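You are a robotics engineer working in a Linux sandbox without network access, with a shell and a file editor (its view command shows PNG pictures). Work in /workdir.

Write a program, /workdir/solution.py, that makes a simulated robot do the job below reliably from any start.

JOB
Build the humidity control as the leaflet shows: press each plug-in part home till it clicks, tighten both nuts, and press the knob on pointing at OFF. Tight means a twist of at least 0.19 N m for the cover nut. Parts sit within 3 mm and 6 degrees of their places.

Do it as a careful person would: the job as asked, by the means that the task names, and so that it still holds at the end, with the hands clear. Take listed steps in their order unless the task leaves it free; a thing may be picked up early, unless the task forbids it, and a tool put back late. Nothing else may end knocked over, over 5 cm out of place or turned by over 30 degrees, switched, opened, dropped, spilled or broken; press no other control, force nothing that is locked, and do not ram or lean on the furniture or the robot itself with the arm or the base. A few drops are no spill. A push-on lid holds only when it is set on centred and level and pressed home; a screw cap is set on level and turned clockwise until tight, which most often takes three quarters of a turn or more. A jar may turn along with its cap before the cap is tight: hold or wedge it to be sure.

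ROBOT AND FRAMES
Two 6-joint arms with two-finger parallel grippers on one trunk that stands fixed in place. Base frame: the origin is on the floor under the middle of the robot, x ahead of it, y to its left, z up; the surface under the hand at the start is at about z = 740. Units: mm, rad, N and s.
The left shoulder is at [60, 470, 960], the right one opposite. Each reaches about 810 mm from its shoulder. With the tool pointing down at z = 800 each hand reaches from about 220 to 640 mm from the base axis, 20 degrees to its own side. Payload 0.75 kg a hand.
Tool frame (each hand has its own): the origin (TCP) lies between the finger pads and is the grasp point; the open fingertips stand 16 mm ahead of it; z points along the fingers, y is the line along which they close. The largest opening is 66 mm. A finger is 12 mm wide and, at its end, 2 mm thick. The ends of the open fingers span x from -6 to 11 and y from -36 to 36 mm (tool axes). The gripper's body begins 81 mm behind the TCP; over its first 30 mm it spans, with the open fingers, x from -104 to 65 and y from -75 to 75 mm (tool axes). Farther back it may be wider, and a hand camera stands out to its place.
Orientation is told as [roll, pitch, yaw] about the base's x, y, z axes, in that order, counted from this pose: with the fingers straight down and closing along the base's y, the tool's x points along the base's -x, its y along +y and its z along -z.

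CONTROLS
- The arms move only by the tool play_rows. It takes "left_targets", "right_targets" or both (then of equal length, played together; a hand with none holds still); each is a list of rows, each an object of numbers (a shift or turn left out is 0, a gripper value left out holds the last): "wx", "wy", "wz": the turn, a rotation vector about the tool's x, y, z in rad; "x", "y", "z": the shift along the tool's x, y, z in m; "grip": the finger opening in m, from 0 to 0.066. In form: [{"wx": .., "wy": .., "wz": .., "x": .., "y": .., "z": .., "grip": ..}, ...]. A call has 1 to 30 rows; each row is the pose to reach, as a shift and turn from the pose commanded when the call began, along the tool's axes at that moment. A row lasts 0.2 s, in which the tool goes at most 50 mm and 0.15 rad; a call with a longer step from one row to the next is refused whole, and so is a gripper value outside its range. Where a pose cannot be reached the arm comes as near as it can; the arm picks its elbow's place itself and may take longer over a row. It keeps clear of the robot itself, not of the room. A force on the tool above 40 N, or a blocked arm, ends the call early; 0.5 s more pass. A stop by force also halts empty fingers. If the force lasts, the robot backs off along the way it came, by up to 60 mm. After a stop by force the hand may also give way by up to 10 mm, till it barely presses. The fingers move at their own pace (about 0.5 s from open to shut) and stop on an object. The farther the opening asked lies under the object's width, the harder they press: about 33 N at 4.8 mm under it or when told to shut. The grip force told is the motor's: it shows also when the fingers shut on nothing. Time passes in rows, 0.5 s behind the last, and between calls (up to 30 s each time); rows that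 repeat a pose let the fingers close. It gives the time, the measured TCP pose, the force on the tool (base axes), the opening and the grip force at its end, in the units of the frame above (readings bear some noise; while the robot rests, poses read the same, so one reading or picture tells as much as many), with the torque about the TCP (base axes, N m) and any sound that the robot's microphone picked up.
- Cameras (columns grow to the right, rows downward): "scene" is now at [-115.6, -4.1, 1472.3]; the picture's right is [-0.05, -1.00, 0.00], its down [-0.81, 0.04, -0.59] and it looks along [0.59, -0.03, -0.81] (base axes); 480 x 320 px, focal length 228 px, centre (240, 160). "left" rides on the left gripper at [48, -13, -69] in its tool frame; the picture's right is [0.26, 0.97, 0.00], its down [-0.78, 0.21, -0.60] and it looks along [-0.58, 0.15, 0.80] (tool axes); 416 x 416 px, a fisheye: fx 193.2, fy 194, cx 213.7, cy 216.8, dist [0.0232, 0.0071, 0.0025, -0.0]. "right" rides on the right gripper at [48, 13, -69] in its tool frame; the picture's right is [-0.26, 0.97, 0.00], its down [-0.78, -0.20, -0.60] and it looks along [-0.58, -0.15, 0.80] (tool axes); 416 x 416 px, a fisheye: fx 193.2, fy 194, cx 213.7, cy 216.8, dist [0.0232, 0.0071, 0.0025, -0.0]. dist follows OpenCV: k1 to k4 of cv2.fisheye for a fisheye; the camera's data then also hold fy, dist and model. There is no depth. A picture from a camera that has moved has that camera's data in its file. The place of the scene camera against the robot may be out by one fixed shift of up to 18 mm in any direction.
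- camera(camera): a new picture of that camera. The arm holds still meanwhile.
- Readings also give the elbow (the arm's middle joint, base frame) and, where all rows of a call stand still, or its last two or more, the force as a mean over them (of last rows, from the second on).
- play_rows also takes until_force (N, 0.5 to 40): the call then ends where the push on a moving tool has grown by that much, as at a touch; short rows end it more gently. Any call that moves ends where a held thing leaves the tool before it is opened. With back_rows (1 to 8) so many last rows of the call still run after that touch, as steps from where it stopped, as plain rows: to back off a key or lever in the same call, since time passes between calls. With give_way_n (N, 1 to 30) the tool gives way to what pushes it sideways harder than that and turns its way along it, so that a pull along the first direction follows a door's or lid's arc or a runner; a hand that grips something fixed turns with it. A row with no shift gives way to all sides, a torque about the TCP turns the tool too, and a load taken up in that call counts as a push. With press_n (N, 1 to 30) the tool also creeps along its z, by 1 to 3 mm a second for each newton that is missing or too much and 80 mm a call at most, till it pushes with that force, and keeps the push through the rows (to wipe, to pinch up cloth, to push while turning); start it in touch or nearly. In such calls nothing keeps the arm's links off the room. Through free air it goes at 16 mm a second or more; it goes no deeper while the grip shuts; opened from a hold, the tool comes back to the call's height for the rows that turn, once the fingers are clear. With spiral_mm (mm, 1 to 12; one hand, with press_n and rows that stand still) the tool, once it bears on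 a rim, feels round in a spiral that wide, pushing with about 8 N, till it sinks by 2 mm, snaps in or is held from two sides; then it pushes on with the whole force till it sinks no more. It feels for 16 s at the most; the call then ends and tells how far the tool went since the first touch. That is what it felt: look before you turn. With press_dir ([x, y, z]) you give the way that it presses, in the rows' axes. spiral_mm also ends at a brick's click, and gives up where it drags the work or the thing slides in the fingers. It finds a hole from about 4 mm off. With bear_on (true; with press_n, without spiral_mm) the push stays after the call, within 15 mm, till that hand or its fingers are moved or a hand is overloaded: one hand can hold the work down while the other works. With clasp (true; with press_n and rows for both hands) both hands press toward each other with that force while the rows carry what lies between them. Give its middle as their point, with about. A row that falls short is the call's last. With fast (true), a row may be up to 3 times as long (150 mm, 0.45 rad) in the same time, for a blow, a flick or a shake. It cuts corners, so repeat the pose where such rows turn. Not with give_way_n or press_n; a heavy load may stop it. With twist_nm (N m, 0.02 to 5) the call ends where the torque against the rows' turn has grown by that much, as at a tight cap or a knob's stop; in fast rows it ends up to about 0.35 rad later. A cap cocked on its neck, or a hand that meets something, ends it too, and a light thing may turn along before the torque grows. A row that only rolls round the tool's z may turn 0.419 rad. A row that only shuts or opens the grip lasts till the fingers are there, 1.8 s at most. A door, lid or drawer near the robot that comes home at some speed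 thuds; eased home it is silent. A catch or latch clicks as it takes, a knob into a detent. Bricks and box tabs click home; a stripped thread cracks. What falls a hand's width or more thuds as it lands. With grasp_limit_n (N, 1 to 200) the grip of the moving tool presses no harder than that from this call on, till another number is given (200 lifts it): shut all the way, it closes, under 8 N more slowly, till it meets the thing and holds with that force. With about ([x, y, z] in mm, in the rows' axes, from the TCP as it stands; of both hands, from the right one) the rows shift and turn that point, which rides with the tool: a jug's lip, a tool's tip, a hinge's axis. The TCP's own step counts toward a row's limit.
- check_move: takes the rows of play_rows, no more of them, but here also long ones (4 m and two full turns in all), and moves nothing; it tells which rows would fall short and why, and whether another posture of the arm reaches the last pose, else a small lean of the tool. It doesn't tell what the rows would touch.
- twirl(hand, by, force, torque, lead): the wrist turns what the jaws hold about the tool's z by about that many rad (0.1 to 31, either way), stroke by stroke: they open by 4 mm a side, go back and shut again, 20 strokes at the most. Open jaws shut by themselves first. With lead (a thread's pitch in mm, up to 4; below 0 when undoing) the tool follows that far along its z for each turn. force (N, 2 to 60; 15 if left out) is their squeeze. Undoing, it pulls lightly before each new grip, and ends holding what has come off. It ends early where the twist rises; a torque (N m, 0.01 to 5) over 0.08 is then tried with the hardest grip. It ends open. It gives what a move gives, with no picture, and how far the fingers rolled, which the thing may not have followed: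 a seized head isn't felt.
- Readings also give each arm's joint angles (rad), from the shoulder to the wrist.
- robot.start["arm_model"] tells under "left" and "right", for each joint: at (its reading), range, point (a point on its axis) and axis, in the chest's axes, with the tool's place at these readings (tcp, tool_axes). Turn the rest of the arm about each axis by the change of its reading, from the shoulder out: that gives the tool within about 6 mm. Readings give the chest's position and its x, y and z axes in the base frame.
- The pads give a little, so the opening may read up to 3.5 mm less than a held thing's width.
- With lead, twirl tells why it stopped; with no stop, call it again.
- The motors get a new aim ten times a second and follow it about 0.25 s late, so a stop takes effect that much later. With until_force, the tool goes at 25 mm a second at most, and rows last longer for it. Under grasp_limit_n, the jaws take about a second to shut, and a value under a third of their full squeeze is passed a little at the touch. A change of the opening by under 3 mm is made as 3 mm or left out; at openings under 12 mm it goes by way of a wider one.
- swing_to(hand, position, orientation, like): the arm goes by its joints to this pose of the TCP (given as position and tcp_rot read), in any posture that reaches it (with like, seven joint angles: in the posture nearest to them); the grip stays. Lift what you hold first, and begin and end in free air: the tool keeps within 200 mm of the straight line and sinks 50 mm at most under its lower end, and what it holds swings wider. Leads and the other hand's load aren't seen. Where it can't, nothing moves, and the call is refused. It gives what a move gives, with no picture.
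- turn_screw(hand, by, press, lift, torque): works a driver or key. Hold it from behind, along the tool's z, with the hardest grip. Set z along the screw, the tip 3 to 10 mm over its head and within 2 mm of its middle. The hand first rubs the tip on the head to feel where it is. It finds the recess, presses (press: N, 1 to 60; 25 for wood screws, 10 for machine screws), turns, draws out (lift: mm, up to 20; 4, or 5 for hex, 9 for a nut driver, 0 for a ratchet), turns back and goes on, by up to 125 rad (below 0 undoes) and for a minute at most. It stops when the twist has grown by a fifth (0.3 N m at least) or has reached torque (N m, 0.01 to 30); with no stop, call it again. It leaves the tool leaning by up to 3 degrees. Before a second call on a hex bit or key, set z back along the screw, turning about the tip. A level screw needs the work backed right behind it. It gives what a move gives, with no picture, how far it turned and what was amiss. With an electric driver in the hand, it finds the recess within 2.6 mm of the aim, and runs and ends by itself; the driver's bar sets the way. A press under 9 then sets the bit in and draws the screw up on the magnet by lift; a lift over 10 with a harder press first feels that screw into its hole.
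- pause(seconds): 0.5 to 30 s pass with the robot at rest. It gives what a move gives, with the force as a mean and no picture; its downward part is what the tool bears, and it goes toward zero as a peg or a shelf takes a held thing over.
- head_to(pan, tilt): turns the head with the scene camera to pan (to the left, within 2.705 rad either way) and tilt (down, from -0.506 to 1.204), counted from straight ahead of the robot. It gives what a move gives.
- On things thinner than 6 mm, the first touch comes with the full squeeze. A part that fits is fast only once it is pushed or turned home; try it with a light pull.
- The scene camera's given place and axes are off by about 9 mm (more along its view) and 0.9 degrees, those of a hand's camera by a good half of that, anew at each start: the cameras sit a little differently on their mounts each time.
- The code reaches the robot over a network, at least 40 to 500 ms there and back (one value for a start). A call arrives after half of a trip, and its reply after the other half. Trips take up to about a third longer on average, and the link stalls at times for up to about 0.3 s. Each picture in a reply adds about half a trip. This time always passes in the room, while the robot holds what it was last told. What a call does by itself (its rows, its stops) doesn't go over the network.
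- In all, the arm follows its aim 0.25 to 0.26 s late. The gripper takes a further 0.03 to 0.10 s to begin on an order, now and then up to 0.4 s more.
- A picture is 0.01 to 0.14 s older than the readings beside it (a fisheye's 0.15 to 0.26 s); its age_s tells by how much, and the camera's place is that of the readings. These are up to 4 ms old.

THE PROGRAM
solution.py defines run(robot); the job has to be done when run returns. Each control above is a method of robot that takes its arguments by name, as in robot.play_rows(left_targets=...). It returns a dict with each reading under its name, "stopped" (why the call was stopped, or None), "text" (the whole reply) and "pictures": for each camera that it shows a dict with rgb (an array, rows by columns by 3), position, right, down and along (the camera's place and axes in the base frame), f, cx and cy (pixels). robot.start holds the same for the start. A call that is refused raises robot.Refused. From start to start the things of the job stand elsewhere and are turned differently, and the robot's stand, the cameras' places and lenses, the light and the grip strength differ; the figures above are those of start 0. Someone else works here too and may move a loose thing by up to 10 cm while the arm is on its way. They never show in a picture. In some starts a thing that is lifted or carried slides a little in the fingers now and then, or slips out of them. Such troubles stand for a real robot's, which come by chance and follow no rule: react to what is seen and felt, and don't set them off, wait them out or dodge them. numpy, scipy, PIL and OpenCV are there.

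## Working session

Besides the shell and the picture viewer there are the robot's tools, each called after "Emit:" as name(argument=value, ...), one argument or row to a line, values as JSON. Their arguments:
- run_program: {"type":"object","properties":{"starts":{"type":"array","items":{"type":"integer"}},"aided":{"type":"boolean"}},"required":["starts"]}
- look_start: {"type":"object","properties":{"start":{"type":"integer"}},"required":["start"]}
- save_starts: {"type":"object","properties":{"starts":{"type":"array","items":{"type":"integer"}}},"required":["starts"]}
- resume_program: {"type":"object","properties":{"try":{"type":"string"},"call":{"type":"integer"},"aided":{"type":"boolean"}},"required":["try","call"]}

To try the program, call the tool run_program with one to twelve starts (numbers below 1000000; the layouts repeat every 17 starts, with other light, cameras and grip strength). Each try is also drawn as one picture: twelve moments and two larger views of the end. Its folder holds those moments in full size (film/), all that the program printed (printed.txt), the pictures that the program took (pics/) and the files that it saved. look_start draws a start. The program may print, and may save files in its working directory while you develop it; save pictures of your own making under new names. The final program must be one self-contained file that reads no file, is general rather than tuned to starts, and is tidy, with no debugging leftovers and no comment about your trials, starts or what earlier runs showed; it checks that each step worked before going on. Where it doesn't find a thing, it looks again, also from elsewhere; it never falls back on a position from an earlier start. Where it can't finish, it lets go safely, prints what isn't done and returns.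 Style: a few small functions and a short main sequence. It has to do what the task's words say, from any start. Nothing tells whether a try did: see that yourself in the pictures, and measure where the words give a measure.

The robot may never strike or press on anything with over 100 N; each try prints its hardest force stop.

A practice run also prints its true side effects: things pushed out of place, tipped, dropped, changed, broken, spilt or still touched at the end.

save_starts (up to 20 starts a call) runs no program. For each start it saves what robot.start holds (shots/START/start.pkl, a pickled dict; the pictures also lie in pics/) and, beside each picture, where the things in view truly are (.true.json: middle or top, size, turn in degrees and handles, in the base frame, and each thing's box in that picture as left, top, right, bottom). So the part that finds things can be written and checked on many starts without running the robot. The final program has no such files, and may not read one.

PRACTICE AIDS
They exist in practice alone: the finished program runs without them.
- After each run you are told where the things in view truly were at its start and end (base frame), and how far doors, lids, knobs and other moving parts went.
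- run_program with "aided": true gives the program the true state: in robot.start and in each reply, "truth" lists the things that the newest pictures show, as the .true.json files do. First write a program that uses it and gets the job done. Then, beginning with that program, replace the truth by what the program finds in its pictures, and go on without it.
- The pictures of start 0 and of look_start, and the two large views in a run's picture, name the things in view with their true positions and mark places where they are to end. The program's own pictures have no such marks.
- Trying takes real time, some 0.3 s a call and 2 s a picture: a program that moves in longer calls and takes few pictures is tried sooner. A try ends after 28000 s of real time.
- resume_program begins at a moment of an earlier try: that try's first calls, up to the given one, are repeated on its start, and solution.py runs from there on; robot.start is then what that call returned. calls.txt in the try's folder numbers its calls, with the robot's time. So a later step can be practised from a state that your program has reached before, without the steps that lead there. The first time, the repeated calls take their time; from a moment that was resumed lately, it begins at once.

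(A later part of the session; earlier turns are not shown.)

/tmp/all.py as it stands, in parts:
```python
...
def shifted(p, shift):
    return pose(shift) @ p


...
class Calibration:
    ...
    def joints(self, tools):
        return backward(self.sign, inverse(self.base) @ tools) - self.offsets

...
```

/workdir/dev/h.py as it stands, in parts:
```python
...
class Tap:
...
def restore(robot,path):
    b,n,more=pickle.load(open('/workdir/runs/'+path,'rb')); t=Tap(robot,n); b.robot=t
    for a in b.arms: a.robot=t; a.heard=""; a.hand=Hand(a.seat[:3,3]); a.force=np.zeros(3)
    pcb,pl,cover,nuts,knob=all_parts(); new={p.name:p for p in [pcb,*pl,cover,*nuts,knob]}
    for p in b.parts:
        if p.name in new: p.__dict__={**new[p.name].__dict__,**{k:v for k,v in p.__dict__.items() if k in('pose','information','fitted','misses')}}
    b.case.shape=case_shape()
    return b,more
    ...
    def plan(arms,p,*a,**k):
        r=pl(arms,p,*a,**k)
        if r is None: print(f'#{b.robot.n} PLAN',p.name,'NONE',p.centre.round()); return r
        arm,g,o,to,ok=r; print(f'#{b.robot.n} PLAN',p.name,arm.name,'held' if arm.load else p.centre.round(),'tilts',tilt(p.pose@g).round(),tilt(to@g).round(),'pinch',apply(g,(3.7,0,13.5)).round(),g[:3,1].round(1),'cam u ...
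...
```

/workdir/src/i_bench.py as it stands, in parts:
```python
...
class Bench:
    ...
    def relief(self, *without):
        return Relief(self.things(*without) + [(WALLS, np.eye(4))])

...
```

```bash
cd /workdir; cat src/j_moves.py src/k_job.py
```

```text
# ---------------------------------------------------------------- taking a part and putting it down

def lifted(tool, height):
    """The tool's pose moved up in the plane between its fingers."""
    return shifted(tool, height * unit(Z - tool[:3, 1] * tool[2, 1]))


def take(bench, arm, part, grasp, opening):
    """Pick a part up, unless a close look shows that it lies otherwise than the grasp was meant for."""
    planned = part.pose
    bench.travel(arm, lifted(planned @ grasp, 32), opening)
    bench.confirm(part, bench.look(arm))
    if distance(part.pose, planned)[1] > 25:
        return
    tool = part.pose @ grasp
    for height in (18, 9, 3):
        arm.step(lifted(tool, height))
    arm.settle(tool, 1.2, 5, 1.3)
    hold = part.squeezed(inverse(arm.tool) @ part.pose)
    arm.grip(0)
    if not opening - 26 < arm.opening < opening - 3 or arm.opening < 3:
        raise Setback(f"the fingers missed the {part.name}")
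    arm.load, arm.width, arm.hold, arm.first_hold = part, arm.opening, hold, hold
    arm.heard = ""
    for height in (12, LIFT - 12):
        arm.step(shifted(arm.tool, height * Z))
    bench.check_hold(arm)


def holding(arm, goal, height):
    """The tool's pose that has the load so high over a goal."""
    return shifted(goal, height * Z) @ inverse(arm.hold)


def height_over(arm, goal):
    return (arm.tool @ arm.hold)[2, 3] - goal[2, 3]


def bring(bench, arm, goal, heights):
    """Carry the load over the goal and down to the last of the heights, looking on the way."""
    bench.travel(arm, holding(arm, goal, heights[0]))
    for height in heights[1:]:
        bench.check_hold(arm)
        arm.settle(holding(arm, goal, height), 1.2, 3, 2.5)
    arm.settle(holding(arm, goal, heights[-1]), 0.9, 3, 3)


def withdraw(arm, gap):
    arm.grip(arm.opening + gap + 1)
    arm.load, tool = None, arm.tool
    for height in (8, 20, 36):
        arm.step(lifted(tool, height), 6)


def put_down(bench, arm, place):
    part = arm.load
    bring(bench, arm, place, (25, 10, 4))
    arm.step(holding(arm, place, -2))
    part.pose = shifted(place, (apply(arm.tool @ arm.hold, part.middle) - apply(place, part.middle)) * (1, 1, 0))
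    part.information = spread((3, 3, 0.2), (0.3, 0.3, 5))
    withdraw(arm, TAKE_GAP)
    bench.confirm(part, bench.look(arm))


def let_go(bench, arm):
    """Put the load down on a free spot, tilted as it is."""
    part, relief = arm.load, bench.relief()
    axes = about(Z, np.radians(np.arange(0, 360, 15))) @ (arm.tool @ arm.hold)[:3, :3]
    places = np.concatenate([part.resting(axes, x, y, 0) for x, y in relief.free_spots()])
    places = shifted(places, np.maximum(4 - arm.hand.lowest(places @ inverse(arm.hold)), 0)[:, None] * Z)
    tools = places @ inverse(arm.hold)
    crowding = relief.crowding(apply(tools, arm.hand.cloud(arm.opening + TAKE_GAP)))
    crowding += relief.crowding(apply(shifted(places, 4.2 * Z), part.skin))
    put_down(bench, arm, places[np.argmin(posture_cost(arm, tools) + np.minimum(crowding, 100))])


def best_touch(bench, part, shifts):
    """A cost, an arm and the poses of its shut fingers on top of the part, for following these shifts."""
    relief, axes = bench.relief(part), leaning(np.arange(0, 360, 10), np.arange(0, 61, 5))
    top = np.r_[part.centre[:2], apply(part.pose, part.shape.corners)[:, 2].max()]
    tips = np.array([(x, 0, FINGERTIP) for x in (-1.3, 8.7)])[np.int32(axes[:, 2, 0] < 0)]
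    tools = pose(top - (axes @ tips[..., None])[..., 0], axes)
    options = [(np.inf, None, None)]
    for arm, way in itertools.product(bench.arms, shifts):
        paths = shifted(tools[:, None], way)
        costs = posture_cost(arm, paths, rise=30).max(1) + mistrust(part, tools) + way[-1] @ unit(part.centre - arm.shoulder) / 15
        options += [(costs[i] + relief.crowding(apply(paths[i], arm.hand.cloud(0))).max(), arm, paths[i])
                    for i in np.argsort(costs)[:40] if np.isfinite(costs[i])]
    return min(options, key=lambda option: option[0])


def touch(bench, part, shifts):
    """Set the shut fingers on top of a part; returns the arm and its poses along the best of the shifts."""
    _, arm, path = best_touch(bench, part, shifts)
    if arm is None:
        raise Setback(f"the {part.name} is out of reach")
    bench.travel(arm, shifted(path[0], 25 * Z), 0)
    bench.look(arm)
    arm.step(shifted(path[0], 8 * Z))
    arm.settle(shifted(path[0], Z), 1.2, 4, 1.5)
    arm.hold = pose(PINCH)
    return arm, path


def drag(bench, part):
    """Draw a part that cannot be grasped toward an arm."""
    relief = bench.relief(part)
    ways = about(Z, np.radians(np.arange(0, 360, 15)))[:, None, 0] * np.linspace(0, 60, 7)[:, None]
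    arm, path = touch(bench, part, [way for way in ways if -190 < part.centre[0] + way[-1, 0] < 150
                                    and relief.crowding(apply(shifted(part.pose, way + 3 * Z), part.skin)).max() < 2])
    joints = arm.joints_for(path)
    arm.bear_down([arm.aim] * 4 + list(arm.aim + np.repeat(joints - joints[0], 3, 0)), 4)
    arm.resume()
    arm.step(shifted(arm.tool, 20 * Z))
    before, part.pose = part.pose, None
    bench.find(part, shifted(before, path[-1, :3, 3] - path[0, :3, 3]))
    if distance(part.pose, before)[0] < 8:
        part.misses.append(path[0])
        raise Setback(f"the {part.name} did not follow the fingers")


# ---------------------------------------------------------------- fitting a part

NUDGES = [np.zeros(3), np.zeros(3), *1.3 * about(Z, np.arange(5) * 0.8 * np.pi)[:, 0]]


def lower(bench, arm, goal):
    """Thread the circuit board or the cover over the studs and down onto its seat."""
    part, top = arm.load, arm.load.rise
    bring(bench, arm, goal, (top + 4, top - 2))
    for height in np.linspace(top - 9, 1, 9):
        if height > 25:
            bench.check_hold(arm)
        arm.settle(holding(arm, goal, height), 1.1, 3, 3)
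        if height_over(arm, goal) > height + 5:
            arm.seek(3)
    arm.push(3)
    if height_over(arm, goal) > 3:
        arm.seek(3)
    arm.push(0)
    if height_over(arm, goal) > 3 or is_astray(arm, goal):
        raise Setback(f"the {part.name} did not go down")
    part.pose, part.fitted, part.information = goal, True, spread(1, 0.5)
    withdraw(arm, RELEASE_GAP + 3)


def is_astray(arm, goal):
    miss = difference(arm.tool @ arm.hold, goal)
    return np.hypot(*miss[:2]) > 3.5 or np.linalg.norm(miss[3:]) > 0.12


def landings(bench, arm, goal, depth):
    """Set the load lightly on a socket or a pin of that depth; each time it is asked again, a little to another side."""
    bring(bench, arm, goal, depth + np.array([26, 12]))
    for nudge in NUDGES:
        arm.settle(holding(arm, shifted(goal, nudge), depth + 5.5), 1, 3, 2)
        bench.check_hold(arm)
        arm.settle(holding(arm, shifted(goal, nudge), depth + 2.5), 0.6, 4, 2.5)
        arm.push(3, holding(arm, shifted(goal, nudge), depth))
        arm.push(3)
        if not is_astray(arm, goal):
            yield
        arm.push(0)
        arm.step(shifted(arm.tool, (depth + 4 - height_over(arm, goal)) * Z))
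    raise Setback(f"the {arm.load.name} did not go in")


def press(arm):
    """Push harder and harder till there is a click or the tool slides away; returns the highest force."""
    start, extra, highest = arm.tool, -3, 0
    with contextlib.suppress(Setback):
        for force in (12, 20, 28, 35):
            if "snap" not in arm.heard and np.hypot(*difference(arm.tool, start)[:2]) < 3.5:
                arm.push(force + extra)
                extra, highest = np.clip(extra + force - arm.force[2], -9, 6), max(highest, arm.force[2])
    arm.push(0)
    return highest


def press_home(bench, arm, goal):
    """Press the load in till it clicks. An arm at full stretch is too weak for that, and leaves it to the fingertips."""
    part = arm.load
    depth = SHAFT_DEPTH if part.round else FOOT - 0.4
    for _ in landings(bench, arm, goal, depth):
        too_weak = press(arm) < 29 and arm.joints[1] > HIGHEST[1] - 0.1
        if "snap" in arm.heard or too_weak and height_over(arm, goal) < depth - 1.2 and not is_astray(arm, goal):
            break
    part.pose, part.fitted = goal, "snap" in arm.heard
    withdraw(arm, RELEASE_GAP)
    if not part.fitted:
        arm, path = touch(bench, part, np.zeros((1, 1, 3)))
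        arm.heard = ""
        press(arm)
        part.fitted = "snap" in arm.heard
        arm.step(shifted(path[0], 25 * Z))
    if not part.fitted:
        raise Setback(f"the {part.name} did not click")


def set_on(bench, arm, goal):
    """Slide a nut down its stud to where the thread begins."""
    nut, start = arm.load, shifted(goal, THREAD * Z)
    for _ in landings(bench, arm, start, STUD_TOP - start[2, 3]):
        arm.push(4)
        if height_over(arm, start) < 3 and not is_astray(arm, start):
            break
    arm.push(0)
    nut.pose, nut.fitted, nut.information = goal, True, spread((0.3, 0.3, 3), 0.3)
    withdraw(arm, RELEASE_GAP + 3)


def best_stroke(bench, nut):
    """The arm, and its tool poses round the nut, that make the easiest long clockwise stroke."""
    ways, relief, options = grasps([(Y, None, Z * 8.5, 0)], np.arange(-45, 46, 5))[0], bench.relief(nut), []
    tools = nut.pose @ pose(axes=about(-Z, np.radians(np.arange(0, 660, 6)))) @ ways[:, None]
    for arm, arc in itertools.product(bench.arms, tools):
        jumps = np.abs(np.diff(arm.model.joints(arc), axis=0)).max(1) > 0.3
        costs = posture_cost(arm, arc, rise=25) + np.r_[np.where(jumps, np.inf, 0), 0]
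        costs[costs < 5] += relief.crowding(apply(arc[costs < 5], arm.hand.cloud(STROKE_OPENING)))
        options += [((costs[first:first + count].mean() + 1 + 0.2 * bench.is_parked(arm)) / count, arm, arc[first:first + count])
                    for first in range(60) for count in (10, 16, 22, 28, 37, 46)]
    return min(options, key=lambda option: option[0])[1:]


def stroke(arm, path, **options):
    """Grip the nut, turn it along a path of joint angles and let go; returns whether it met the full twist."""
    arm.grip(0)
    if not 19 < arm.opening < 27:
        raise Setback("the fingers missed the nut")
    start = arm.aim.copy()
    start[1] = arm.joints[1] + arm.leads(arm.joints)[1, 1] + 0.004  # the shoulder bears down, so the nut is not lifted
    with contextlib.suppress(Setback):
        arm.play(np.minimum(start + path[1:] - path[0], HIGHEST - 0.002), twist_nm=TIGHT, **options)
    stopped, twist = arm.reply["stopped"], arm.reply[arm.name + "_wrist_torque"][2]
    arm.grip(STROKE_OPENING)
    if stopped:
        arm.resume()
    return "torque" in (stopped or "") or twist > TIGHT


def tighten(bench, nut):
    """Turn a nut clockwise, stroke by stroke, till a fresh grip meets the full twist at once."""
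    arm, arc = best_stroke(bench, nut)
    bench.travel(arm, lifted(arc[0], 25), STROKE_OPENING)
    bench.confirm(nut, bench.look(arm))
    arm.step(lifted(arc[0], 8))
    arm.step(arc[0])
    path, lead, firm = arm.joints_for(arc), arm.leads(arm.joints).mean(0), False
    for _ in range(10 * 60 // len(arc)):
        arm.settle(arc[0], 1.8, 3, 1.3)
        was_firm = firm
        firm = stroke(arm, np.linspace(path[0], path[4], 8)) if was_firm else stroke(arm, path[::3], fast=True)
        if firm and was_firm:
            return withdraw(arm, 2)
        reached = np.linalg.norm(path - arm.joints, axis=1).argmin()
        arm.play(path[:max(reached, 1):3][::-1] + lead, fast=True)
        lead = lead + 0.7 * (path[0] - arm.joints)
    raise Setback(f"the {nut.name} did not get tight")


# ---------------------------------------------------------------- the job

def recover(bench):
    """Get the hands clear after a setback, with the load if there still is one and it has not clicked in."""
    for arm in bench.arms:
        if arm.load:
            arm.load.pose, arm.load.fitted = arm.tool @ arm.hold, "snap" in arm.heard
            if arm.load.fitted or arm.opening < (arm.width - 2.5 if arm.load.small else 3):
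                arm.load = None
        if not bench.is_parked(arm):
            with contextlib.suppress(Setback):
                arm.resume()
                if arm.load is None:
                    arm.grip(arm.opening + 6)
                for _ in range(2):
                    if bench.outline(arm, arm.tool)[:, 2].min() < SAFE_LEVEL:
                        arm.step(shifted(arm.tool, 15 * Z))
            with contextlib.suppress(Setback):
                if arm.load:
                    bench.check_hold(arm)


def persist(bench, part, move):
    """Repeat a move till it returns True; a part that got away is looked for anew. Returns whether that worked."""
    setbacks, last = 0, None
    for _ in range(40):
        try:
            if part.pose is None:
                bench.find(part, last)
            if move(bench, part):
                return True
        except Setback as setback:
            print(f"{part.name}: {setback}")
            recover(bench)
            setbacks, last = setbacks + 1, last if part.pose is None else part.pose
            if not part.fitted and bench.holder(part) is None:
                part.pose = None
            if setbacks > 9:
                break
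    return False


def move_toward(bench, part, goals, arrive):
    """Make the next move that brings a part to one of the goals."""
    step = plan(bench.arms, part, bench.relief(part), goals)
    if step is None:
        return let_go(bench, bench.holder(part)) if bench.holder(part) else drag(bench, part)
    arm, grasp, opening, place, final = step
    tool = (place if arm.load else part.pose) @ grasp
    try:
        if arm.load:
            (arrive if final else put_down)(bench, arm, place)
        else:
            take(bench, arm, part, grasp, opening)
    except Setback:
        part.misses.append(tool)
        raise


def make_reachable(bench, part):
    """Move a small part aside if it could not be taken once the parts before it are fitted."""
    earlier = bench.parts[1:bench.parts.index(part)]
    later_on = Relief(bench.things(part, *earlier) + [(other.shape, other.seat) for other in earlier] + [(WALLS, np.eye(4))])
    if bench.holder(part) is None and plan(bench.arms, part, later_on, part.seat @ part.twins):
        return True
    move_toward(bench, part, resting_places(part, bench.relief(part))[0], put_down)


def fit_plug_in(bench, part):
    if not part.fitted:
        move_toward(bench, part, part.seat @ part.twins, press_home)
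    return part.fitted


def fit_large(bench, part):
    if bench.holder(part) or not part.is_seated():
        return move_toward(bench, part, part.seat @ part.twins, lower)
    if not verify(bench, part):
        raise Setback(f"the {part.name} does not sit at its place")
    return True


def fit_nut(bench, nut):
    if bench.holder(nut) or not nut.is_seated(THREAD + 3):
        return move_toward(bench, nut, nut.seat @ nut.twins, set_on)
    nut.pose, nut.fitted = nut.seat, True
    tighten(bench, nut)
    return True


def verify(bench, part):
    """Look from two sides whether a part sits at its seat."""
    part.fitted = False
    views = bench.views_of(part.centre, 2)
    if bench.refit(part, views, spread(2, 2 + 3 * part.small)) > 0.45 and part.is_seated():
        part.pose, part.fitted = part.seat, True
    return part.fitted


def finish(bench):
    """Put down what is still held, and draw both arms back."""
    for arm in bench.arms:
        for _ in range(3):
            try:
                if arm.load:
                    let_go(bench, arm)
                bench.park(arm)
                break
            except Setback:
                recover(bench)


def run(robot):
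    bench = Bench(robot)
    steps = [(bench.pcb, fit_large), *[(part, fit_plug_in) for part in bench.plug_ins], (bench.cover, fit_large),
             *[(nut, fit_nut) for nut in bench.nuts], (bench.knob, fit_plug_in)]
    for part, _ in steps:
        if part.small:
            persist(bench, part, make_reachable)
    while steps and persist(bench, *steps[0]):
        print(f"{steps.pop(0)[0].name}: done")
    with contextlib.suppress(Setback):
        if not steps and not verify(bench, bench.knob):
            print("The knob is on, but it may not point at OFF.")
    finish(bench)
    print("Not done: " + ", ".join(part.name for part, _ in steps) if steps else "The humidity control is built.")
```

```bash
cd /workdir/dev; cat ed.py h.py x19.py ev.sh lg.sh st.sh t61.py; cat ../solution.py
```

```text
def sub(f,a,b):
    s=open(f).read(); assert s.count(a)==1,(f,s.count(a),a); open(f,'w').write(s.replace(a,b))
def between(f,a,b,new):
    s=open(f).read(); i=s.index(a); j=s.index(b,i) if b else len(s); open(f,'w').write(s[:i]+new+s[j:])
A,B,C,D,E,F,G,H,I,J,K=[f'/workdir/src/{n}.py' for n in 'a_geometry b_models c_vision d_kinematics e_arm f_parts g_plan h_search i_bench j_moves k_job'.split()]
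"experiment harness"
import sys; sys.path.insert(0,'/workdir/dev')
from n import *
import n as N, os
def tofile(): sys.stdout=open('log.txt','w',buffering=1)
class Tap:
    def __init__(s,robot,n0=0): s._r=robot; s.n=n0; s.start=robot.start; s.Refused=robot.Refused; s.log=[]; s.verbose=False
    def __getattr__(s,name):
        if name.startswith('_'): raise AttributeError(name)
        f=getattr(s._r,name)
        def g(*a,**k):
            try: r=f(*a,**k)
            except s.Refused as e: print('REFUSED',name,e); raise
            s.n+=1
            extra={a:b for a,b in r.items() if not a.startswith(('left_','right_','chest','head','stop','left joints','right joints')) and a not in('text','time','pictures','truth','taken')}
            if extra or r['stopped']: print(f'   #{s.n}',(r['stopped'] or '').replace('; the commanded pose is now the measured one','').replace('stopped in ',''),str(extra).replace('tool went since the first touch','went'),r.get('left_mean force') if 'left_targets' in k else r.get('right_mean force'))
            if 'truth' in r: s.truth=r['truth']
            return r
        return g
    def __getstate__(s): return {}
def checkpoint(b,name,**more):
    pickle.dump((b,b.robot.n,more),open(f'ck_{name}.pkl','wb')); print('CK',name,'call',b.robot.n)
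def restore(robot,path):
    b,n,more=pickle.load(open('/workdir/runs/'+path,'rb')); t=Tap(robot,n); b.robot=t
    for a in b.arms: a.robot=t; a.heard=""; a.hand=Hand(a.seat[:3,3]); a.force=np.zeros(3)
    pcb,pl,cover,nuts,knob=all_parts(); new={p.name:p for p in [pcb,*pl,cover,*nuts,knob]}
    for p in b.parts:
        if p.name in new: p.__dict__={**new[p.name].__dict__,**{k:v for k,v in p.__dict__.items() if k in('pose','information','fitted','misses')}}
    b.case.shape=case_shape()
    return b,more
def show(b,arm,tag='',goal=None):
    r=arm.reply; s=f"{tag} #{b.robot.n} t{r['time']:.0f} tcp{arm.tool[:3,3].round(1)} e{((arm.joints-arm.aim)*1e3).round().astype(int)} F{np.array(r[arm.name+'_contact_force']).round()} M{np.array(r[arm.name+'_wrist_torque']).round(2)} op{arm.opening}"
    if goal is not None: s+=f" err{(difference(arm.tool,goal)*[1,1,1,57.3,57.3,57.3]).round(1)}"
    print(s)
def tw(a,b): return (difference(a,b)*[1,1,1,57.3,57.3,57.3]).round(2)
def snap(b,view,name,things=None):
    im=draw(view,things if things is not None else [(p.shape,p.pose) for p in b.parts if p.pose is not None],2,sp=4)
    cv2.imwrite(f'my_{name}.png',im[:,:,::-1])
def truth_poses(b,st,views):
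    "rough poses from the saved truth, sharpened by fits"
    T=truth(st); names={'red fuse':'red fuse','purple fuse':'purple fuse','sensor':'humidity sensor','knob':'control knob','cover':'control cover'}
    for p in [b.cover]+b.plug_ins+b.nuts+[b.knob]:
        n=names.get(p.name) or ('plug-in relay' if 'relay' in p.name else 'cover nut' if 'nut' in p.name else p.name.replace('plug','terminal plug'))
        if not T.get(n): continue
        t=T[n].pop(0); c=np.array(t['centre'])-kit_of(st); best=[]
        vs=[v for v in views if v.shows(v.project(c[None]),20)[0] and v.cast([],v.project(c[None]))[3][0]<0]
        vs=sorted(vs,key=lambda v:np.linalg.norm(v.camera[:3,3]-c))[:4]
        for r in [X*np.radians(t['tilt']),Y*np.radians(t['tilt'])][:1+(t['tilt']>0)]:
            for a in range(0,360,90 if p.name!='knob' else 20):
                R=turn(Z*np.radians(t['yaw']+a))@turn(r); f=Fit(vs,[(p.shape,pose(c-R@p.middle,R))],b.things(p),spread(1,4),4,c); best.append((f.score,a,f.pose))
        s,a,p.pose=max(best,key=lambda b:b[0]); print(p.name,round(s,2),len(vs),(p.centre-c).round(1),end='; ')
    print()

def trace(b):
    old=N.Arm.step
    def step(self,tool,*a,**k):
        q0=self.joints; way=self.way_to(tool); old(self,tool,*a,**k)
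        print('    step way',(way*1e3).round().astype(int),'miss',((self.joints-q0-way)*1e3).round(1),'err',tw(self.tool,tool).round(1),'lead',((self.aim-self.joints)*1e3).round().astype(int))
    N.Arm.step=step

def zoom(b,view,name,part,half=35):
    th=[(part.shape,part.pose)]+[(p.shape,p.pose) for p in (b.pcb,) if p is not part]
    cv2.imwrite(f'my_{name}.png',overlay(view,th,part.centre,half if part.small else 130,400)[:,:,::-1])
def watch(b):
    "prints and snaps round the main actions"
    B=N.Bench; A=N.Arm
    ch,cf,pr,st,gr=B.check_hold,B.confirm,A.seek,A.settle,A.grip
    def check_hold(s,arm):
        h0=arm.hold; p=arm.load; s.seen=None
        try: ch(s,arm)
        finally:
            v=s.seen; s.seen=None
            if v is not None: print(f' #{s.robot.n} hold',np.array(v.hold_score),v.placed,tw(arm.hold,h0).round(1),'drift',tw(arm.tool,arm.model.tool(arm.joints)).round(1)[:3]); zoom(s,v,f'{s.robot.n:04}h',p)
    def confirm(s,part,view,*a,**k):
        p0=part.pose
        try: return cf(s,part,view,*a,**k)
        finally:
            if part.pose is not None: print(f' #{s.robot.n} confirm',part.name,getattr(view,'score',0),view.placed,tw(part.pose,p0).round(1)); zoom(s,view,f'{s.robot.n:04}c',part)
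    def press(s,*a,**k):
        t0=s.tool; r=pr(s,*a,**k); print(f' #{s.robot.n} seek',a,k,'went',tw(s.tool,t0).round(1),'load at',(s.tool@s.hold)[:3,3].round(1) if s.load else ''); return r
    def settle(s,tool,*a,**k):
        n=s.robot.n; r=st(s,tool,*a,**k); print(f' #{s.robot.n} settled in',s.robot.n-n,tw(s.tool,tool).round(1)); return r
    def grip(s,*a,**k):
        t0=s.tool; r=gr(s,*a,**k); print(f' #{s.robot.n} grip',np.round(a,1),s.opening,'moved',tw(s.tool,t0).round(1)[:3]); return r
    pu=A.push
    def push(s,f,*a):
        t0=s.tool
        try: pu(s,f,*a)
        finally: print(f' #{s.robot.n} push',round(f),s.force.round(),'went',tw(s.tool,t0).round(1),'at',(s.tool@s.hold)[:3,3].round(1),'j4',(s.aim-s.joints)[3:5].round(3))
    A.push=push
    pl,rc=N.plan,B.recognise
    def plan(arms,p,*a,**k):
        r=pl(arms,p,*a,**k)
        if r is None: print(f'#{b.robot.n} PLAN',p.name,'NONE',p.centre.round()); return r
        arm,g,o,to,ok=r; print(f'#{b.robot.n} PLAN',p.name,arm.name,'held' if arm.load else p.centre.round(),'tilts',tilt(p.pose@g).round(),tilt(to@g).round(),'pinch',apply(g,(3.7,0,13.5)).round(),g[:3,1].round(1),'cam up',(to@g)[2,0].round(1),'o',round(o),'sl',slack(arm.model.joints(to@g)).round(2),ok or to[:3,3].round()); return r
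    def recognise(s,parts,views,*a):
        rc(s,parts,views,*a); print(f'#{s.robot.n} FOUND',len(views),'views',[(p.name,None if p.pose is None else p.centre.round().tolist()) for p in parts] if len(parts)<3 else [p.name for p in parts if p.pose is None])
    N.plan,B.recognise=plan,recognise
    B.check_hold,B.confirm,A.seek,A.settle,A.grip=check_hold,confirm,press,settle,grip

def survey_of(st):
    d=glob.glob(f'/workdir/runs/0[01][78]_start{st}/survey.pkl')[0]; V=[]
    for p in pickle.load(open(d,'rb')): v=View(p); v.riders=p['riders']; v.placed=True; V.append(v)
    b,_=restore(type('R',(),dict(start=None,Refused=Exception))(),d[len('/workdir/runs/'):].replace('survey.pkl','ck_survey.pkl'))
    for p in b.parts[2:]: p.pose=None
    b.pcb.pose,b.case.pose=pose(STAND_PLACE),pose(CASE_PLACE)
    return b,V

def instrument(b):
    watch(b); ps,st,vf=N.persist,N.stroke,N.verify
    def persist(bench,part,move):
        r=ps(bench,part,move)
        if move is not N.make_reachable or part is bench.knob:
            print('TIME',round(max(a.reply['time'] for a in bench.arms)),end=' '); checkpoint(bench,'ready' if move is N.make_reachable else part.name.replace(' ','_'))
        return r
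    def stroke(arm,path,**k):
        e=tw(arm.tool,arm.model.tool(path[0])); r=st(arm,path,**k); print(f' #{arm.robot.n} stroke from',e[:3].round(1),len(path),r); return r
    def verify(bench,part):
        try: return vf(bench,part)
        finally: print(f'#{bench.robot.n} VERIFY',part.name,tw(part.pose,part.seat).round(1))
    N.persist,N.stroke,N.verify=persist,stroke,verify
def full(robot):
    tofile(); B=N.Bench
    class Bench2:
        def __new__(c,r): N.Bench=B; b=B(r); instrument(b); return b
    N.Bench=Bench2; N.run(Tap(robot))
def carry_on(robot,path):
    tofile(); b,_=restore(robot,path); instrument(b); ps=N.persist; started=[]
    def persist(bench,part,move):
        if move is N.make_reachable: return True
        name=path.split('ck_')[1][:-4]
        if name=='ready': started.append(1)
        if started: return ps(bench,part,move)
        if name==part.name.replace(' ','_'): started.append(1)
        return True
    N.persist=persist; N.Bench=lambda r:b; N.run(robot)
from h import *
def run(robot): full(robot)
#!/bin/bash
grep -E "^(#[0-9]+ (PLAN|FOUND|VERIFY)|TIME|REFUSED|Trace|Not done|The hum|[a-z ]+: )" /workdir/runs/$1/log.txt | grep -v ": done" | sed -E 's/ +/ /g; s/\. / /g; s/\.\]/]/g; s/\.0 / /g' | cut -c1-${2:-150}
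#!/bin/bash
awk -v a=$2 -v b=$3 '{ if (match($0,/#[0-9]+/)) n=substr($0,RSTART+1,RLENGTH-1)+0; if (n>=a && n<=b) print }' /workdir/runs/$1/log.txt | sed -E 's/ +/ /g; s/\. / /g; s/\.\]/]/g; s/\[ /[/g; s/ \]/]/g; s/ j4 .*//; s/np.float(64|32)//g; s/\((left|right) hand\)//' | cut -c1-${4:-150}
#!/bin/bash
# st.sh RUN part-before part : log of one step
a=$(grep "CK $2" ../runs/$1/log.txt | sed -E 's/.*call //'); b=$(grep "CK $3" ../runs/$1/log.txt | sed -E 's/.*call //')
./lg.sh $1 $a $b ${4:-150}
from h import *
R=type('R',(),dict(start=None,Refused=Exception))()
b,_=restore(R,'036_start14/ck_survey.pkl'); p=b.pcb; last=shifted(p.pose,(-20,-50,30)); p.pose=None
V=[]
for n in sys.argv[1:]:
    pic=load_pic(f'/workdir/runs/035_start14/pics/{n}'); arm=b.arms[0] if 'left' in n else b.arms[1]
    arm.joints=backward(arm.sign,View(pic).camera@inverse(arm.seat)); arm.opening=66
    v=b.place_view(arm,pic,False); V.append(v); print(n,v.placed)
t=time.time(); b.recognise([p],[v for v in V if v.placed],last); print(time.time()-t, None if p.pose is None else (p.centre,180-tilt(p.pose)))
if p.pose is not None:
    save('/workdir/v/a.png',grid([draw(v,[(p.shape,p.pose)],1) for v in V],3)) if 0 else cv2.imwrite('/workdir/v/a.png',np.hstack([draw(v,[(p.shape,p.pose)],1) for v in V])[:,:,::-1])
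    t=time.time(); r=plan(b.arms,p,b.relief(p),p.seat@p.twins); print(time.time()-t, r and (r[0].name,tilt(p.pose@r[1]),apply(r[1],PINCH),r[2],r[4]))
import sys; sys.path.insert(0,'/workdir/dev')
from x23 import run
```

```bash
cd /workdir/dev; ./st.sh 038_start115 first_relay second_relay 140 | head -40; echo ....; ./st.sh 038_start113 cover left_nut 130 | tail -32 ; cat n.py | head -30
```

```text
#312 PLAN second relay left [-174 321 4] tilts 15.0 45.0 pinch [0 -0 25] [1 -0 0] cam up -0.7 o 37 sl 0.06 True
 #316 confirm second relay ((0.95), (0.56)) True [-0.5 0.3 -0 0.2 0.2 -0]
 #324 settled in 5 [0.6 -0.2 -0.6 0.1 -0.1 0.1]
 #325 grip [0] 27.0 moved [0.9 -0.8 -0.2]
 #328 hold [0.92 0.93] True [0.9 -0.1 -0.5 -0.8 1 0.2] drift [-0.5 0.6 -0.1]
#328 PLAN second relay left held tilts 15.0 46.0 pinch [0 -1 26] [1 -0 -0] cam up -0.7 o 36 sl 0.04 True
 #332 hold [0.87 0.87] True [-0.2 -0.1 0.1 0.2 -0.2 -0.2] drift [0.4 -0.1 0.4]
 #334 settled in 2 [0.6 -0.1 0.5 0 -0.2 0.2]
 #334 settled in 0 [0.6 -0.1 0.5 0 -0.2 0.2]
 #337 settled in 3 [2.7 -1.6 6.8 -0.8 0.3 0.9]
 #338 hold [0.87 0.87] True [-0 -0.1 -0 0.3 -0.2 0.1] drift [-0.6 1.3 0.8]
 #342 settled in 4 [4.5 0.2 8.7 -0.6 1.8 3]
 #343 push 3 [7 -3 15] went [-0.4 -0.3 1.2 -0.4 -0.7 -0.7] at [84.7 -52.8 33.7]
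 #344 push 3 [6 -3 8] went [0.1 0.3 -0.2 -0 0.5 0.6] at [84.5 -52.5 33.5]
 #345 push 0 [5 -3 2] went [0 0.5 -0.1 0.1 0.2 0.4] at [84.4 -51.9 33.4]
 #349 settled in 3 [4 1.9 -1.7 0.1 -0.2 0.5]
 #350 hold [0.84 0.84] True [-0.3 -0.2 0.3 0.6 -0.3 -0.2] drift [1.2 0.6 0]
 #354 settled in 4 [4.5 3.7 1.2 0 -0.7 -0]
 #355 push 3 [3 1 7] went [2.2 2.3 -3.2 -0.2 0.5 0.8] at [87.9 -46.1 21.7]
 #356 push 3 [-10 7 8] went [0.9 -0.3 0.1 -0 0.4 0.4] at [88.5 -46.4 21.9]
 #357 push 0 [1 -1 2] went [0.3 -0 0.2 -0.1 0 0.4] at [88.8 -46.5 22.1]
 #361 settled in 3 [3.8 2.6 4.1 -0.1 -0.5 0]
 #362 hold [0.86 0.87] True [0.1 0 -0.4 -0.2 0.1 -0.1] drift [1.3 0.5 -0.1]
 #366 settled in 4 [3.8 4.3 -0.2 0.3 -0.4 0.4]
 #367 push 3 [4 -1 7] went [1.6 0.4 -1.7 -0.6 0.3 0.4] at [87.8 -47.5 21.9]
 #368 push 3 [-7 4 6] went [0.1 0.1 -0.1 0 0.2 0.2] at [87.8 -47.4 21.8]
 #369 push 0 [6 -3 0] went [0.5 -0.4 0.3 -0 -0.2 0] at [88.3 -47.8 22.1]
 #373 settled in 3 [-12.9 -18.6 5.2 -0.7 -0.1 -0.8]
 #374 hold [0.84 0.84] True [0.2 -0 -0.2 0.1 0.2 0] drift [0.4 -0.1 0]
 #378 settled in 4 [-9.6 -10.5 3.5 -1 0.9 -0.8]
 #379 push 3 [-2 -4 8] went [0.8 -0.9 -1.7 0.6 -0.7 0.9] at [71 -64.5 25.5]
 #380 push 3 [4 -2 4] went [-2.1 -0.4 -3.6 0.1 0.2 0] at [68.7 -64.9 21.9]
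 #381 push 0 [7 -4 1] went [0.2 -0.1 0.1 -0.2 -0.2 0] at [69 -65.1 22]
 #385 settled in 3 [-0.2 -5.5 5.5 -0.6 0.6 1.4]
 #386 hold [0.86 0.87] True [0.1 0 -0.1 -0.1 0.4 -0.1] drift [-0 -0.9 1]
 #390 settled in 4 [-2.2 -6.6 10.5 -0.8 -0.4 -0]
 #391 push 3 [4 -3 15] went [0.4 0.3 0.1 -0.4 1.4 1.1] at [79.2 -57.9 34.4]
 #392 push 3 [7 -4 9] went [0.5 0.3 0.1 -0.1 0.4 0.8] at [79.4 -57.7 34.5]
 #393 push 0 [3 -2 1] went [0.1 0.2 0 0.1 0.1 0.2] at [79.5 -57.5 34.5]
 #397 settled in 3 [-1.8 -6.1 7.3 -0.7 -0.5 -0.2]
....
 #1025 grip [0] 22.2 moved [0.4 0.3 -0]
 #1027 grip [37] 37.2 moved [-0.3 0.6 -1.6]
 #1027 stroke from [-2.2 0.8 0.3] 6 False
 #1028 settled in 0 [0.2 0.4 -0 -0 -0 -0.2]
 #1029 grip [0] 22.2 moved [0.2 0.8 0]
 #1031 grip [37] 37.4 moved [4 0.1 6.9]
 #1031 stroke from [-1.2 1 0.7] 6 False
 #1032 settled in 0 [0.7 -1 0.4 -0.1 0.1 0]
 #1033 grip [0] 22.2 moved [0.2 1.8 -0.6]
 #1035 grip [37] 37.4 moved [1.1 -1.2 2.9]
 #1035 stroke from [-0.7 -0.5 1.2] 6 False
 #1036 settled in 0 [0.3 0.8 -0.6 0.2 0.1 -0.1]
 #1037 grip [0] 22.3 moved [0.2 0.2 0.3]
 #1039 grip [37] 37.4 moved [3.1 -0.6 5.1]
 #1039 stroke from [-1.2 1.4 0.2] 6 False
 #1040 settled in 0 [-0.9 0.8 0.2 0 -0 -0.1]
 #1041 grip [0] 22.2 moved [0.2 0 0.7]
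 #1043 grip [37] 37.2 moved [0.7 -1.4 3.4]
 #1043 stroke from [-2.4 1.3 1] 6 False
 #1044 settled in 0 [-0.1 -1 -0.9 -0.1 0.1 -0.1]
 #1045 grip [0] 22.2 moved [0.8 1.4 0]
 #1046 row 5 : the torque grew by the amount asked {} None
 #1047 grip [37] 37.4 moved [0.6 0.3 -0.2]
 #1048 stroke from [-1.6 -0.4 -0.2] 6 True
 #1052 settled in 3 [-0 -0.4 -1.4 0.3 0.1 0]
 #1053 grip [0] 23.8 moved [0.1 0.4 0.2]
 #1055 grip [37] 37.2 moved [-1.6 -0.1 -1.5]
 #1055 stroke from [-1.5 0.2 -0.7] 8 True
 #1056 grip [40.2] 40.2 moved [-0.1 0.4 -0.3]
TIME 1640 CK left_nut call 1059
left nut: done
#1059 PLAN right nut right [-42 -336 7] tilts 20.0 20.0 pinch [0 -0 8] [0.7 -0.7 0] cam up 0.3 o 34 sl 0.31 True
"final-style code plus dev helpers"
import glob,pickle,json,time
for f in sorted(glob.glob('/workdir/src/[a-y]_*.py')): exec(compile(open(f).read(),f,'exec'))
from u import load_pic,save,grid,label,bright
import u
np.set_printoptions(precision=2,suppress=True,linewidth=170)
def truth(st):
    T={}
    for c in['scene','left','right']:
        for t in json.load(open(f'/workdir/shots/{st%17}/pics/000_{c}.true.json'))['things']:
            if not any(t['centre']==o['centre'] for o in T.get(t['name'],[])): T.setdefault(t['name'],[]).append(t)
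    return T
def kit_of(st): return np.array([*truth(st)['control kit board'][0]['centre'][:2],752])
def as_pic(v):
    return dict(rgb=v.rgb.astype(np.uint8),position=v.camera[:3,3],right=v.camera[:3,0],down=v.camera[:3,1],along=v.camera[:3,2],f=v.focal[0],fy=v.focal[1],cx=v.centre[0],cy=v.centre[1],dist=v.dist,model='fisheye' if v.dist is not None else None)
def draw(view,things,s=2,others=[],sp=3):
    im=np.ascontiguousarray(cv2.resize(view.rgb,None,fx=s,fy=s,interpolation=cv2.INTER_CUBIC).clip(0,255).astype(np.uint8))
    for sh,at in things:
        i,px,ac,st,ew=visible_edges(view,sh,at,[t for t in things+others if t[1] is not at],sp)
        for p in px: cv2.circle(im,tuple(np.round(((p+.5)*s-.5)*8).astype(int)),6,(255,0,255),-1,cv2.LINE_AA,3)
    return im
def overlay(v,things,c,half,n=260):
    w=View(u.virt(as_pic(v),c,half,n)); im=np.ascontiguousarray(w.rgb.clip(0,255).astype(np.uint8))
    for s,at in things:
        i,px,ac,st,ew=visible_edges(v,s,at,[],1.2)
        for p in w.project(apply(at,s.points[i])): cv2.circle(im,tuple(np.round(np.clip(p,-99,999)*8).astype(int)),5,(255,0,255),-1,cv2.LINE_AA,3)
    return im
STARTS=list(range(17))+[17,20,34,1000]
```

```bash
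cd /workdir/dev; export OMP_NUM_THREADS=1 OPENBLAS_NUM_THREADS=1; cat > t70.py <<'EOF'
from h import *
R=type('R',(),dict(start=None,Refused=Exception))()
b,_=restore(R,'038_start115/ck_first_relay.pkl'); p=b.plug_ins[4]
arm,g,o,to,ok=plan(b.arms,p,b.relief(p),p.seat@p.twins)
for h in (0,10,30): print(arm.name,arm.model.joints(shifted(to@g,h*Z)))
EOF
python t70.py; sed -n 335,345p ../runs/038_start115/calls.txt | cut -c1-200; grep -n "" ../runs/038_start113/log.txt | grep -E "left nut|CK cover" | head; ./st.sh 038_start113 cover left_nut 130 | sed -n 28,62p
```

```text
left [ 0.57  1.16  0.67  0.88  0.96 -1.34]
left [ 0.57  1.14  0.67  0.87  0.97 -1.32]
left [ 0.57  1.11  0.66  0.85  1.   -1.29]
335 612.4 s play_rows
336 613.8 s play_rows
337 615.0 s play_rows
338 615.3 s camera
339 617.2 s play_rows
340 618.6 s play_rows
341 620.0 s play_rows
342 621.3 s play_rows
343 624.7 s play_rows
344 627.1 s play_rows
345 629.1 s play_rows
12:#46 PLAN left nut right [-100. -343.    7.] tilts 50.0 50.0 pinch [0. 0. 8.] [-0.7  0.7 -0. ] cam up -0.8 o 34 sl 0.1 True
464:TIME 1385 CK cover call 874
466:#874 PLAN left nut right [-100. -343.    7.] tilts 50.0 50.0 pinch [0. 0. 8.] [-0.7  0.7 -0. ] cam up -0.8 o 34 sl 0.09 True
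467: #878 confirm left nut (np.float64(0.64), np.float64(0.41)) True [ 0.2  0.3 -0.4 -1.1  0.2 -1.6]
471:#889 PLAN left nut right held tilts 49.0 49.0 pinch [0. 1. 6.] [-0.7  0.7  0. ] cam up -0.8 o 31 sl 0.08 True
483: #918 confirm left nut (np.float64(0.74), np.float64(0.54)) True [ 0.8  0.4  4.2  0.  -0.3 -0.6]
591:left nut: done
 #931 grip [37] 37.4 moved [2 -0.6 3.3]
 #931 stroke from [-1.2 1.8 0.8] 6 False
 #932 settled in 0 [-0.3 -0.6 2.1 -0.2 -0 -0.3]
 #933 grip [0] 22.2 moved [0.4 1 0.1]
 #935 grip [37] 37.4 moved [-0.1 -1 0.4]
 #935 stroke from [-1.8 -0 2.9] 6 False
 #936 settled in 0 [-1 -0.3 0.4 -0.2 -0 0]
 #937 grip [0] 22.2 moved [0.5 0.6 0.5]
 #939 grip [37] 37.2 moved [1.6 -1.1 3.8]
 #939 stroke from [-2.4 0.2 1.1] 6 False
 #943 settled in 3 [0.5 -0.9 -0.1 -0.6 -0.2 -0.2]
 #944 grip [0] 22.3 moved [1 1.9 1.8]
 #946 grip [37] 37.4 moved [4.8 3 3.4]
 #946 stroke from [-1 -0.3 0.7] 6 False
 #950 settled in 3 [0.8 -0.9 4 -0.4 -0.3 -0.1]
 #951 grip [0] 23.2 moved [0.7 1.8 0.1]
 #953 grip [37] 37.4 moved [1.2 1.2 0.5]
 #953 stroke from [-0.6 -0.3 4.7] 6 False
 #954 settled in 0 [-0.5 1.4 -1.2 0 0.1 0.2]
 #955 grip [0] 22.2 moved [-0.4 -0.6 0.4]
 #957 grip [37] 37.2 moved [3.1 -1.3 5.3]
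 #957 stroke from [-2 2 -0.4] 6 False
 #958 settled in 0 [0.9 -0.6 0.1 -0.2 -0 -0]
 #959 grip [0] 22.2 moved [0.6 1.2 0.6]
 #961 grip [37] 37.4 moved [3.1 -1.9 6.7]
 #961 stroke from [-0.6 -0 0.8] 6 False
 #962 settled in 0 [-0.5 1 -0.3 -0 0.2 0.2]
 #963 grip [0] 22.3 moved [0.7 0.1 0.4]
 #965 grip [37] 37.4 moved [1.2 -1.8 5.2]
 #965 stroke from [-2 1.5 0.5] 6 False
 #969 settled in 3 [0.3 -0.2 -0.8 -0.2 0.3 0]
 #970 grip [0] 22.2 moved [0 0.9 -0]
 #972 grip [37] 37.4 moved [1.5 1.6 0.2]
 #972 stroke from [-1.2 0.3 -0] 6 False
 #976 settled in 3 [-0.8 1.1 -3.7 0.1 0.3 0.2]
```

```bash
cd /workdir/dev; ./st.sh 038_start113 left_nut right_nut 130 | grep -v "grip \[37\]" | sed -n 14,75p
```

```text
 #1091 push 3 [2 1 2] went [-0.1 0.5 -2.5 0.2 -0.2 -0.1] at [42.8 -86.7 63.4]
 #1092 push 4 [2 2 9] went [0.1 -0 -0.2 -0 -0.1 0] at [42.9 -86.7 63.2]
 #1093 push 0 [4 4 3] went [-0 0.2 0 0.1 -0.1 -0.1] at [42.9 -86.5 63.3]
 #1094 grip [32.8] 32.9 moved [-0.3 0.3 -0.1]
 #1100 confirm right nut ((0.64), (0.32)) True [0 2.4 4.6 -0.7 -0.2 1.1]
 #1105 settled in 3 [2.2 0.4 5.4 0.2 -1 -0.1]
 #1106 grip [0] 23.8 moved [-2.9 1.4 -2.8]
 #1108 stroke from [1.1 0.2 6.4] 8 False
 #1112 settled in 3 [1.6 -0.1 -2.6 0.1 -0.6 -0.3]
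 #1113 grip [0] 22.8 moved [-2 -0.5 -0.3]
 #1115 stroke from [0.5 -0.3 -1.6] 8 False
 #1116 settled in 0 [-0.9 -0.8 0.7 0 -0.1 -0]
 #1117 grip [0] 22.8 moved [-0 -0.6 -0.5]
 #1119 stroke from [-2 -1 1.7] 8 False
 #1123 settled in 3 [2.3 0.2 14.4 0.5 -0.9 -0]
 #1124 grip [0] 0.0 moved [0.6 -0.5 0.9]
right nut: the fingers missed the nut
 #1126 grip [6] 6.1 moved [-0.4 -0.8 -5.2]
 #1131 confirm right nut ((0.22), (0.2)) False [0 0 0 0 0 0]
right nut: the right nut is not where it was
 #1133 grip [43] 43.0 moved [4.2 1.1 18.1]
#1143 FOUND 3 views [('right nut', [45.0, -86.0, 70.0])]
#1143 PLAN right nut right [45 -86 70] tilts 24.0 30.0 pinch [0 -0 8] [-0.7 -0.7 -0] cam up 0.5 o 34 sl 0.41 True
 #1146 confirm right nut ((0.74), (0.63)) True [0.2 -0.5 0.3 -1.1 -1.4 1]
 #1152 settled in 3 [0.6 -0.4 0 0.1 0 0.1]
 #1153 grip [0] 23.4 moved [-1 0.7 0.1]
 #1156 hold [0.64 0.69] True [-0.6 0.7 -0.3 -0.5 1.6 -0.2] drift [0.6 1 -1]
#1156 PLAN right nut right held tilts 22.0 28.0 pinch [1 -0 8] [-0.7 -0.7 -0] cam up 0.5 o 31 sl 0.39 True
 #1160 hold [0.71 0.73] True [-0.2 -0.5 1.8 -0 -0.3 0.1] drift [0 0 0.1]
 #1161 row 4 : the arm was blocked {} None
right nut: the right arm was stopped: stopped in row 4 : the arm was blocked; the commanded pose is now the measured one
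 #1165 hold [0.67 0.72] True [0.2 -0.1 0.2 0.5 1 0.3] drift [0 0.5 -0.1]
#1165 PLAN right nut right held tilts 25.0 28.0 pinch [0 0 10] [-0.7 -0.7 0] cam up 0.5 o 31 sl 0.4 True
 #1167 row 12 : the held thing left the tool {} None
right nut: the right arm was stopped: stopped in row 12 : the held thing left the tool; the commanded pose is now the measured one
 #1169 grip [6] 6.0 moved [0.1 -0 0.2]
#1180 FOUND 2 views [('right nut', [42.0, -98.0, 75.0])]
#1180 PLAN right nut right [42 -98 75] tilts 18.0 20.0 pinch [-0 -0 8] [0.3 1 -0] cam up -0.3 o 34 sl 0.31 True
 #1183 confirm right nut ((0.7), (0.56)) False [1.1 0.1 -0.8 1.5 -0.7 0.4]
 #1188 settled in 2 [0.6 -0 -0.9 -0.2 -0.1 0.1]
 #1189 grip [0] 23.7 moved [-0.3 0.1 -0.4]
 #1192 hold [0.67 0.65] False [-1.3 -0.4 0.2 0.6 2.1 -0.4] drift [-0 0 0]
#1192 PLAN right nut right held tilts 17.0 22.0 pinch [-1 1 7] [0.3 1 0] cam up -0.4 o 32 sl 0.34 True
 #1196 hold [0.53 0.56] False [0.5 -0 -0.1 0.4 -1.9 0.1] drift [-0 -0 0]
 #1199 settled in 3 [-2.1 0.4 -5.6 -0.3 0.3 0.7]
 #1202 settled in 3 [0.3 -1.4 -2.6 -0.2 0.2 -0.4]
 #1205 settled in 3 [1 0.3 -1.8 0.3 -0.2 0.1]
 #1206 hold [0.6 0.64] False [0.1 0.2 0.7 -1 -0.4 0.4] drift [-0 -0 0]
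 #1210 settled in 4 [-1.2 -0.1 -3.6 -0.1 0.3 0]
 #1211 push 3 [-2 -1 3] went [0.2 0.3 -1.3 0.1 -0.2 0] at [43.9 -85.8 68.6]
 #1212 push 3 [0 -0 5] went [0.5 -0 -0.4 0 -0.1 -0.1] at [44.4 -85.8 68.2]
 #1213 push 4 [-5 -4 7] went [0.6 -0.2 -0.2 0 -0 -0] at [45.1 -86 68.1]
 #1214 push 0 [-3 -2 -1] went [0.2 -0.1 -0.3 0 0 0.1] at [45.2 -86.1 67.8]
 #1218 settled in 3 [0 -0.1 -4.9 -0.5 0 0.4]
 #1219 hold [0.56 0.66] True [-1.7 -0.4 2.9 -0.3 -4.1 -0.1] drift [-0.8 1 0.2]
 #1223 settled in 4 [2 -1.6 -2.9 0.2 -0.4 -0.1]
 #1224 push 3 [-1 -1 7] went [-0.6 -0.5 -1.8 -0.1 0.2 -0.2] at [46.5 -88.1 68.9]
 #1225 push 3 [-1 -1 8] went [1.9 -0.5 -0.6 0.2 -0 -0.3] at [48.4 -88.5 68.3]
 #1226 push 0 [-2 -1 -0] went [0 0 0.1 -0 0 0.1] at [48.4 -88.5 68.4]
 #1230 settled in 3 [0.6 -0.3 -0.1 -0.1 -0.1 0.4]
 #1231 hold [0.62 0.62] True [0.3 0 -0.5 0.3 -1.4 -0.1] drift [-1.2 1.3 0.8]
 #1235 settled in 4 [-0 -0.4 1.3 0.3 -0.4 0]
```

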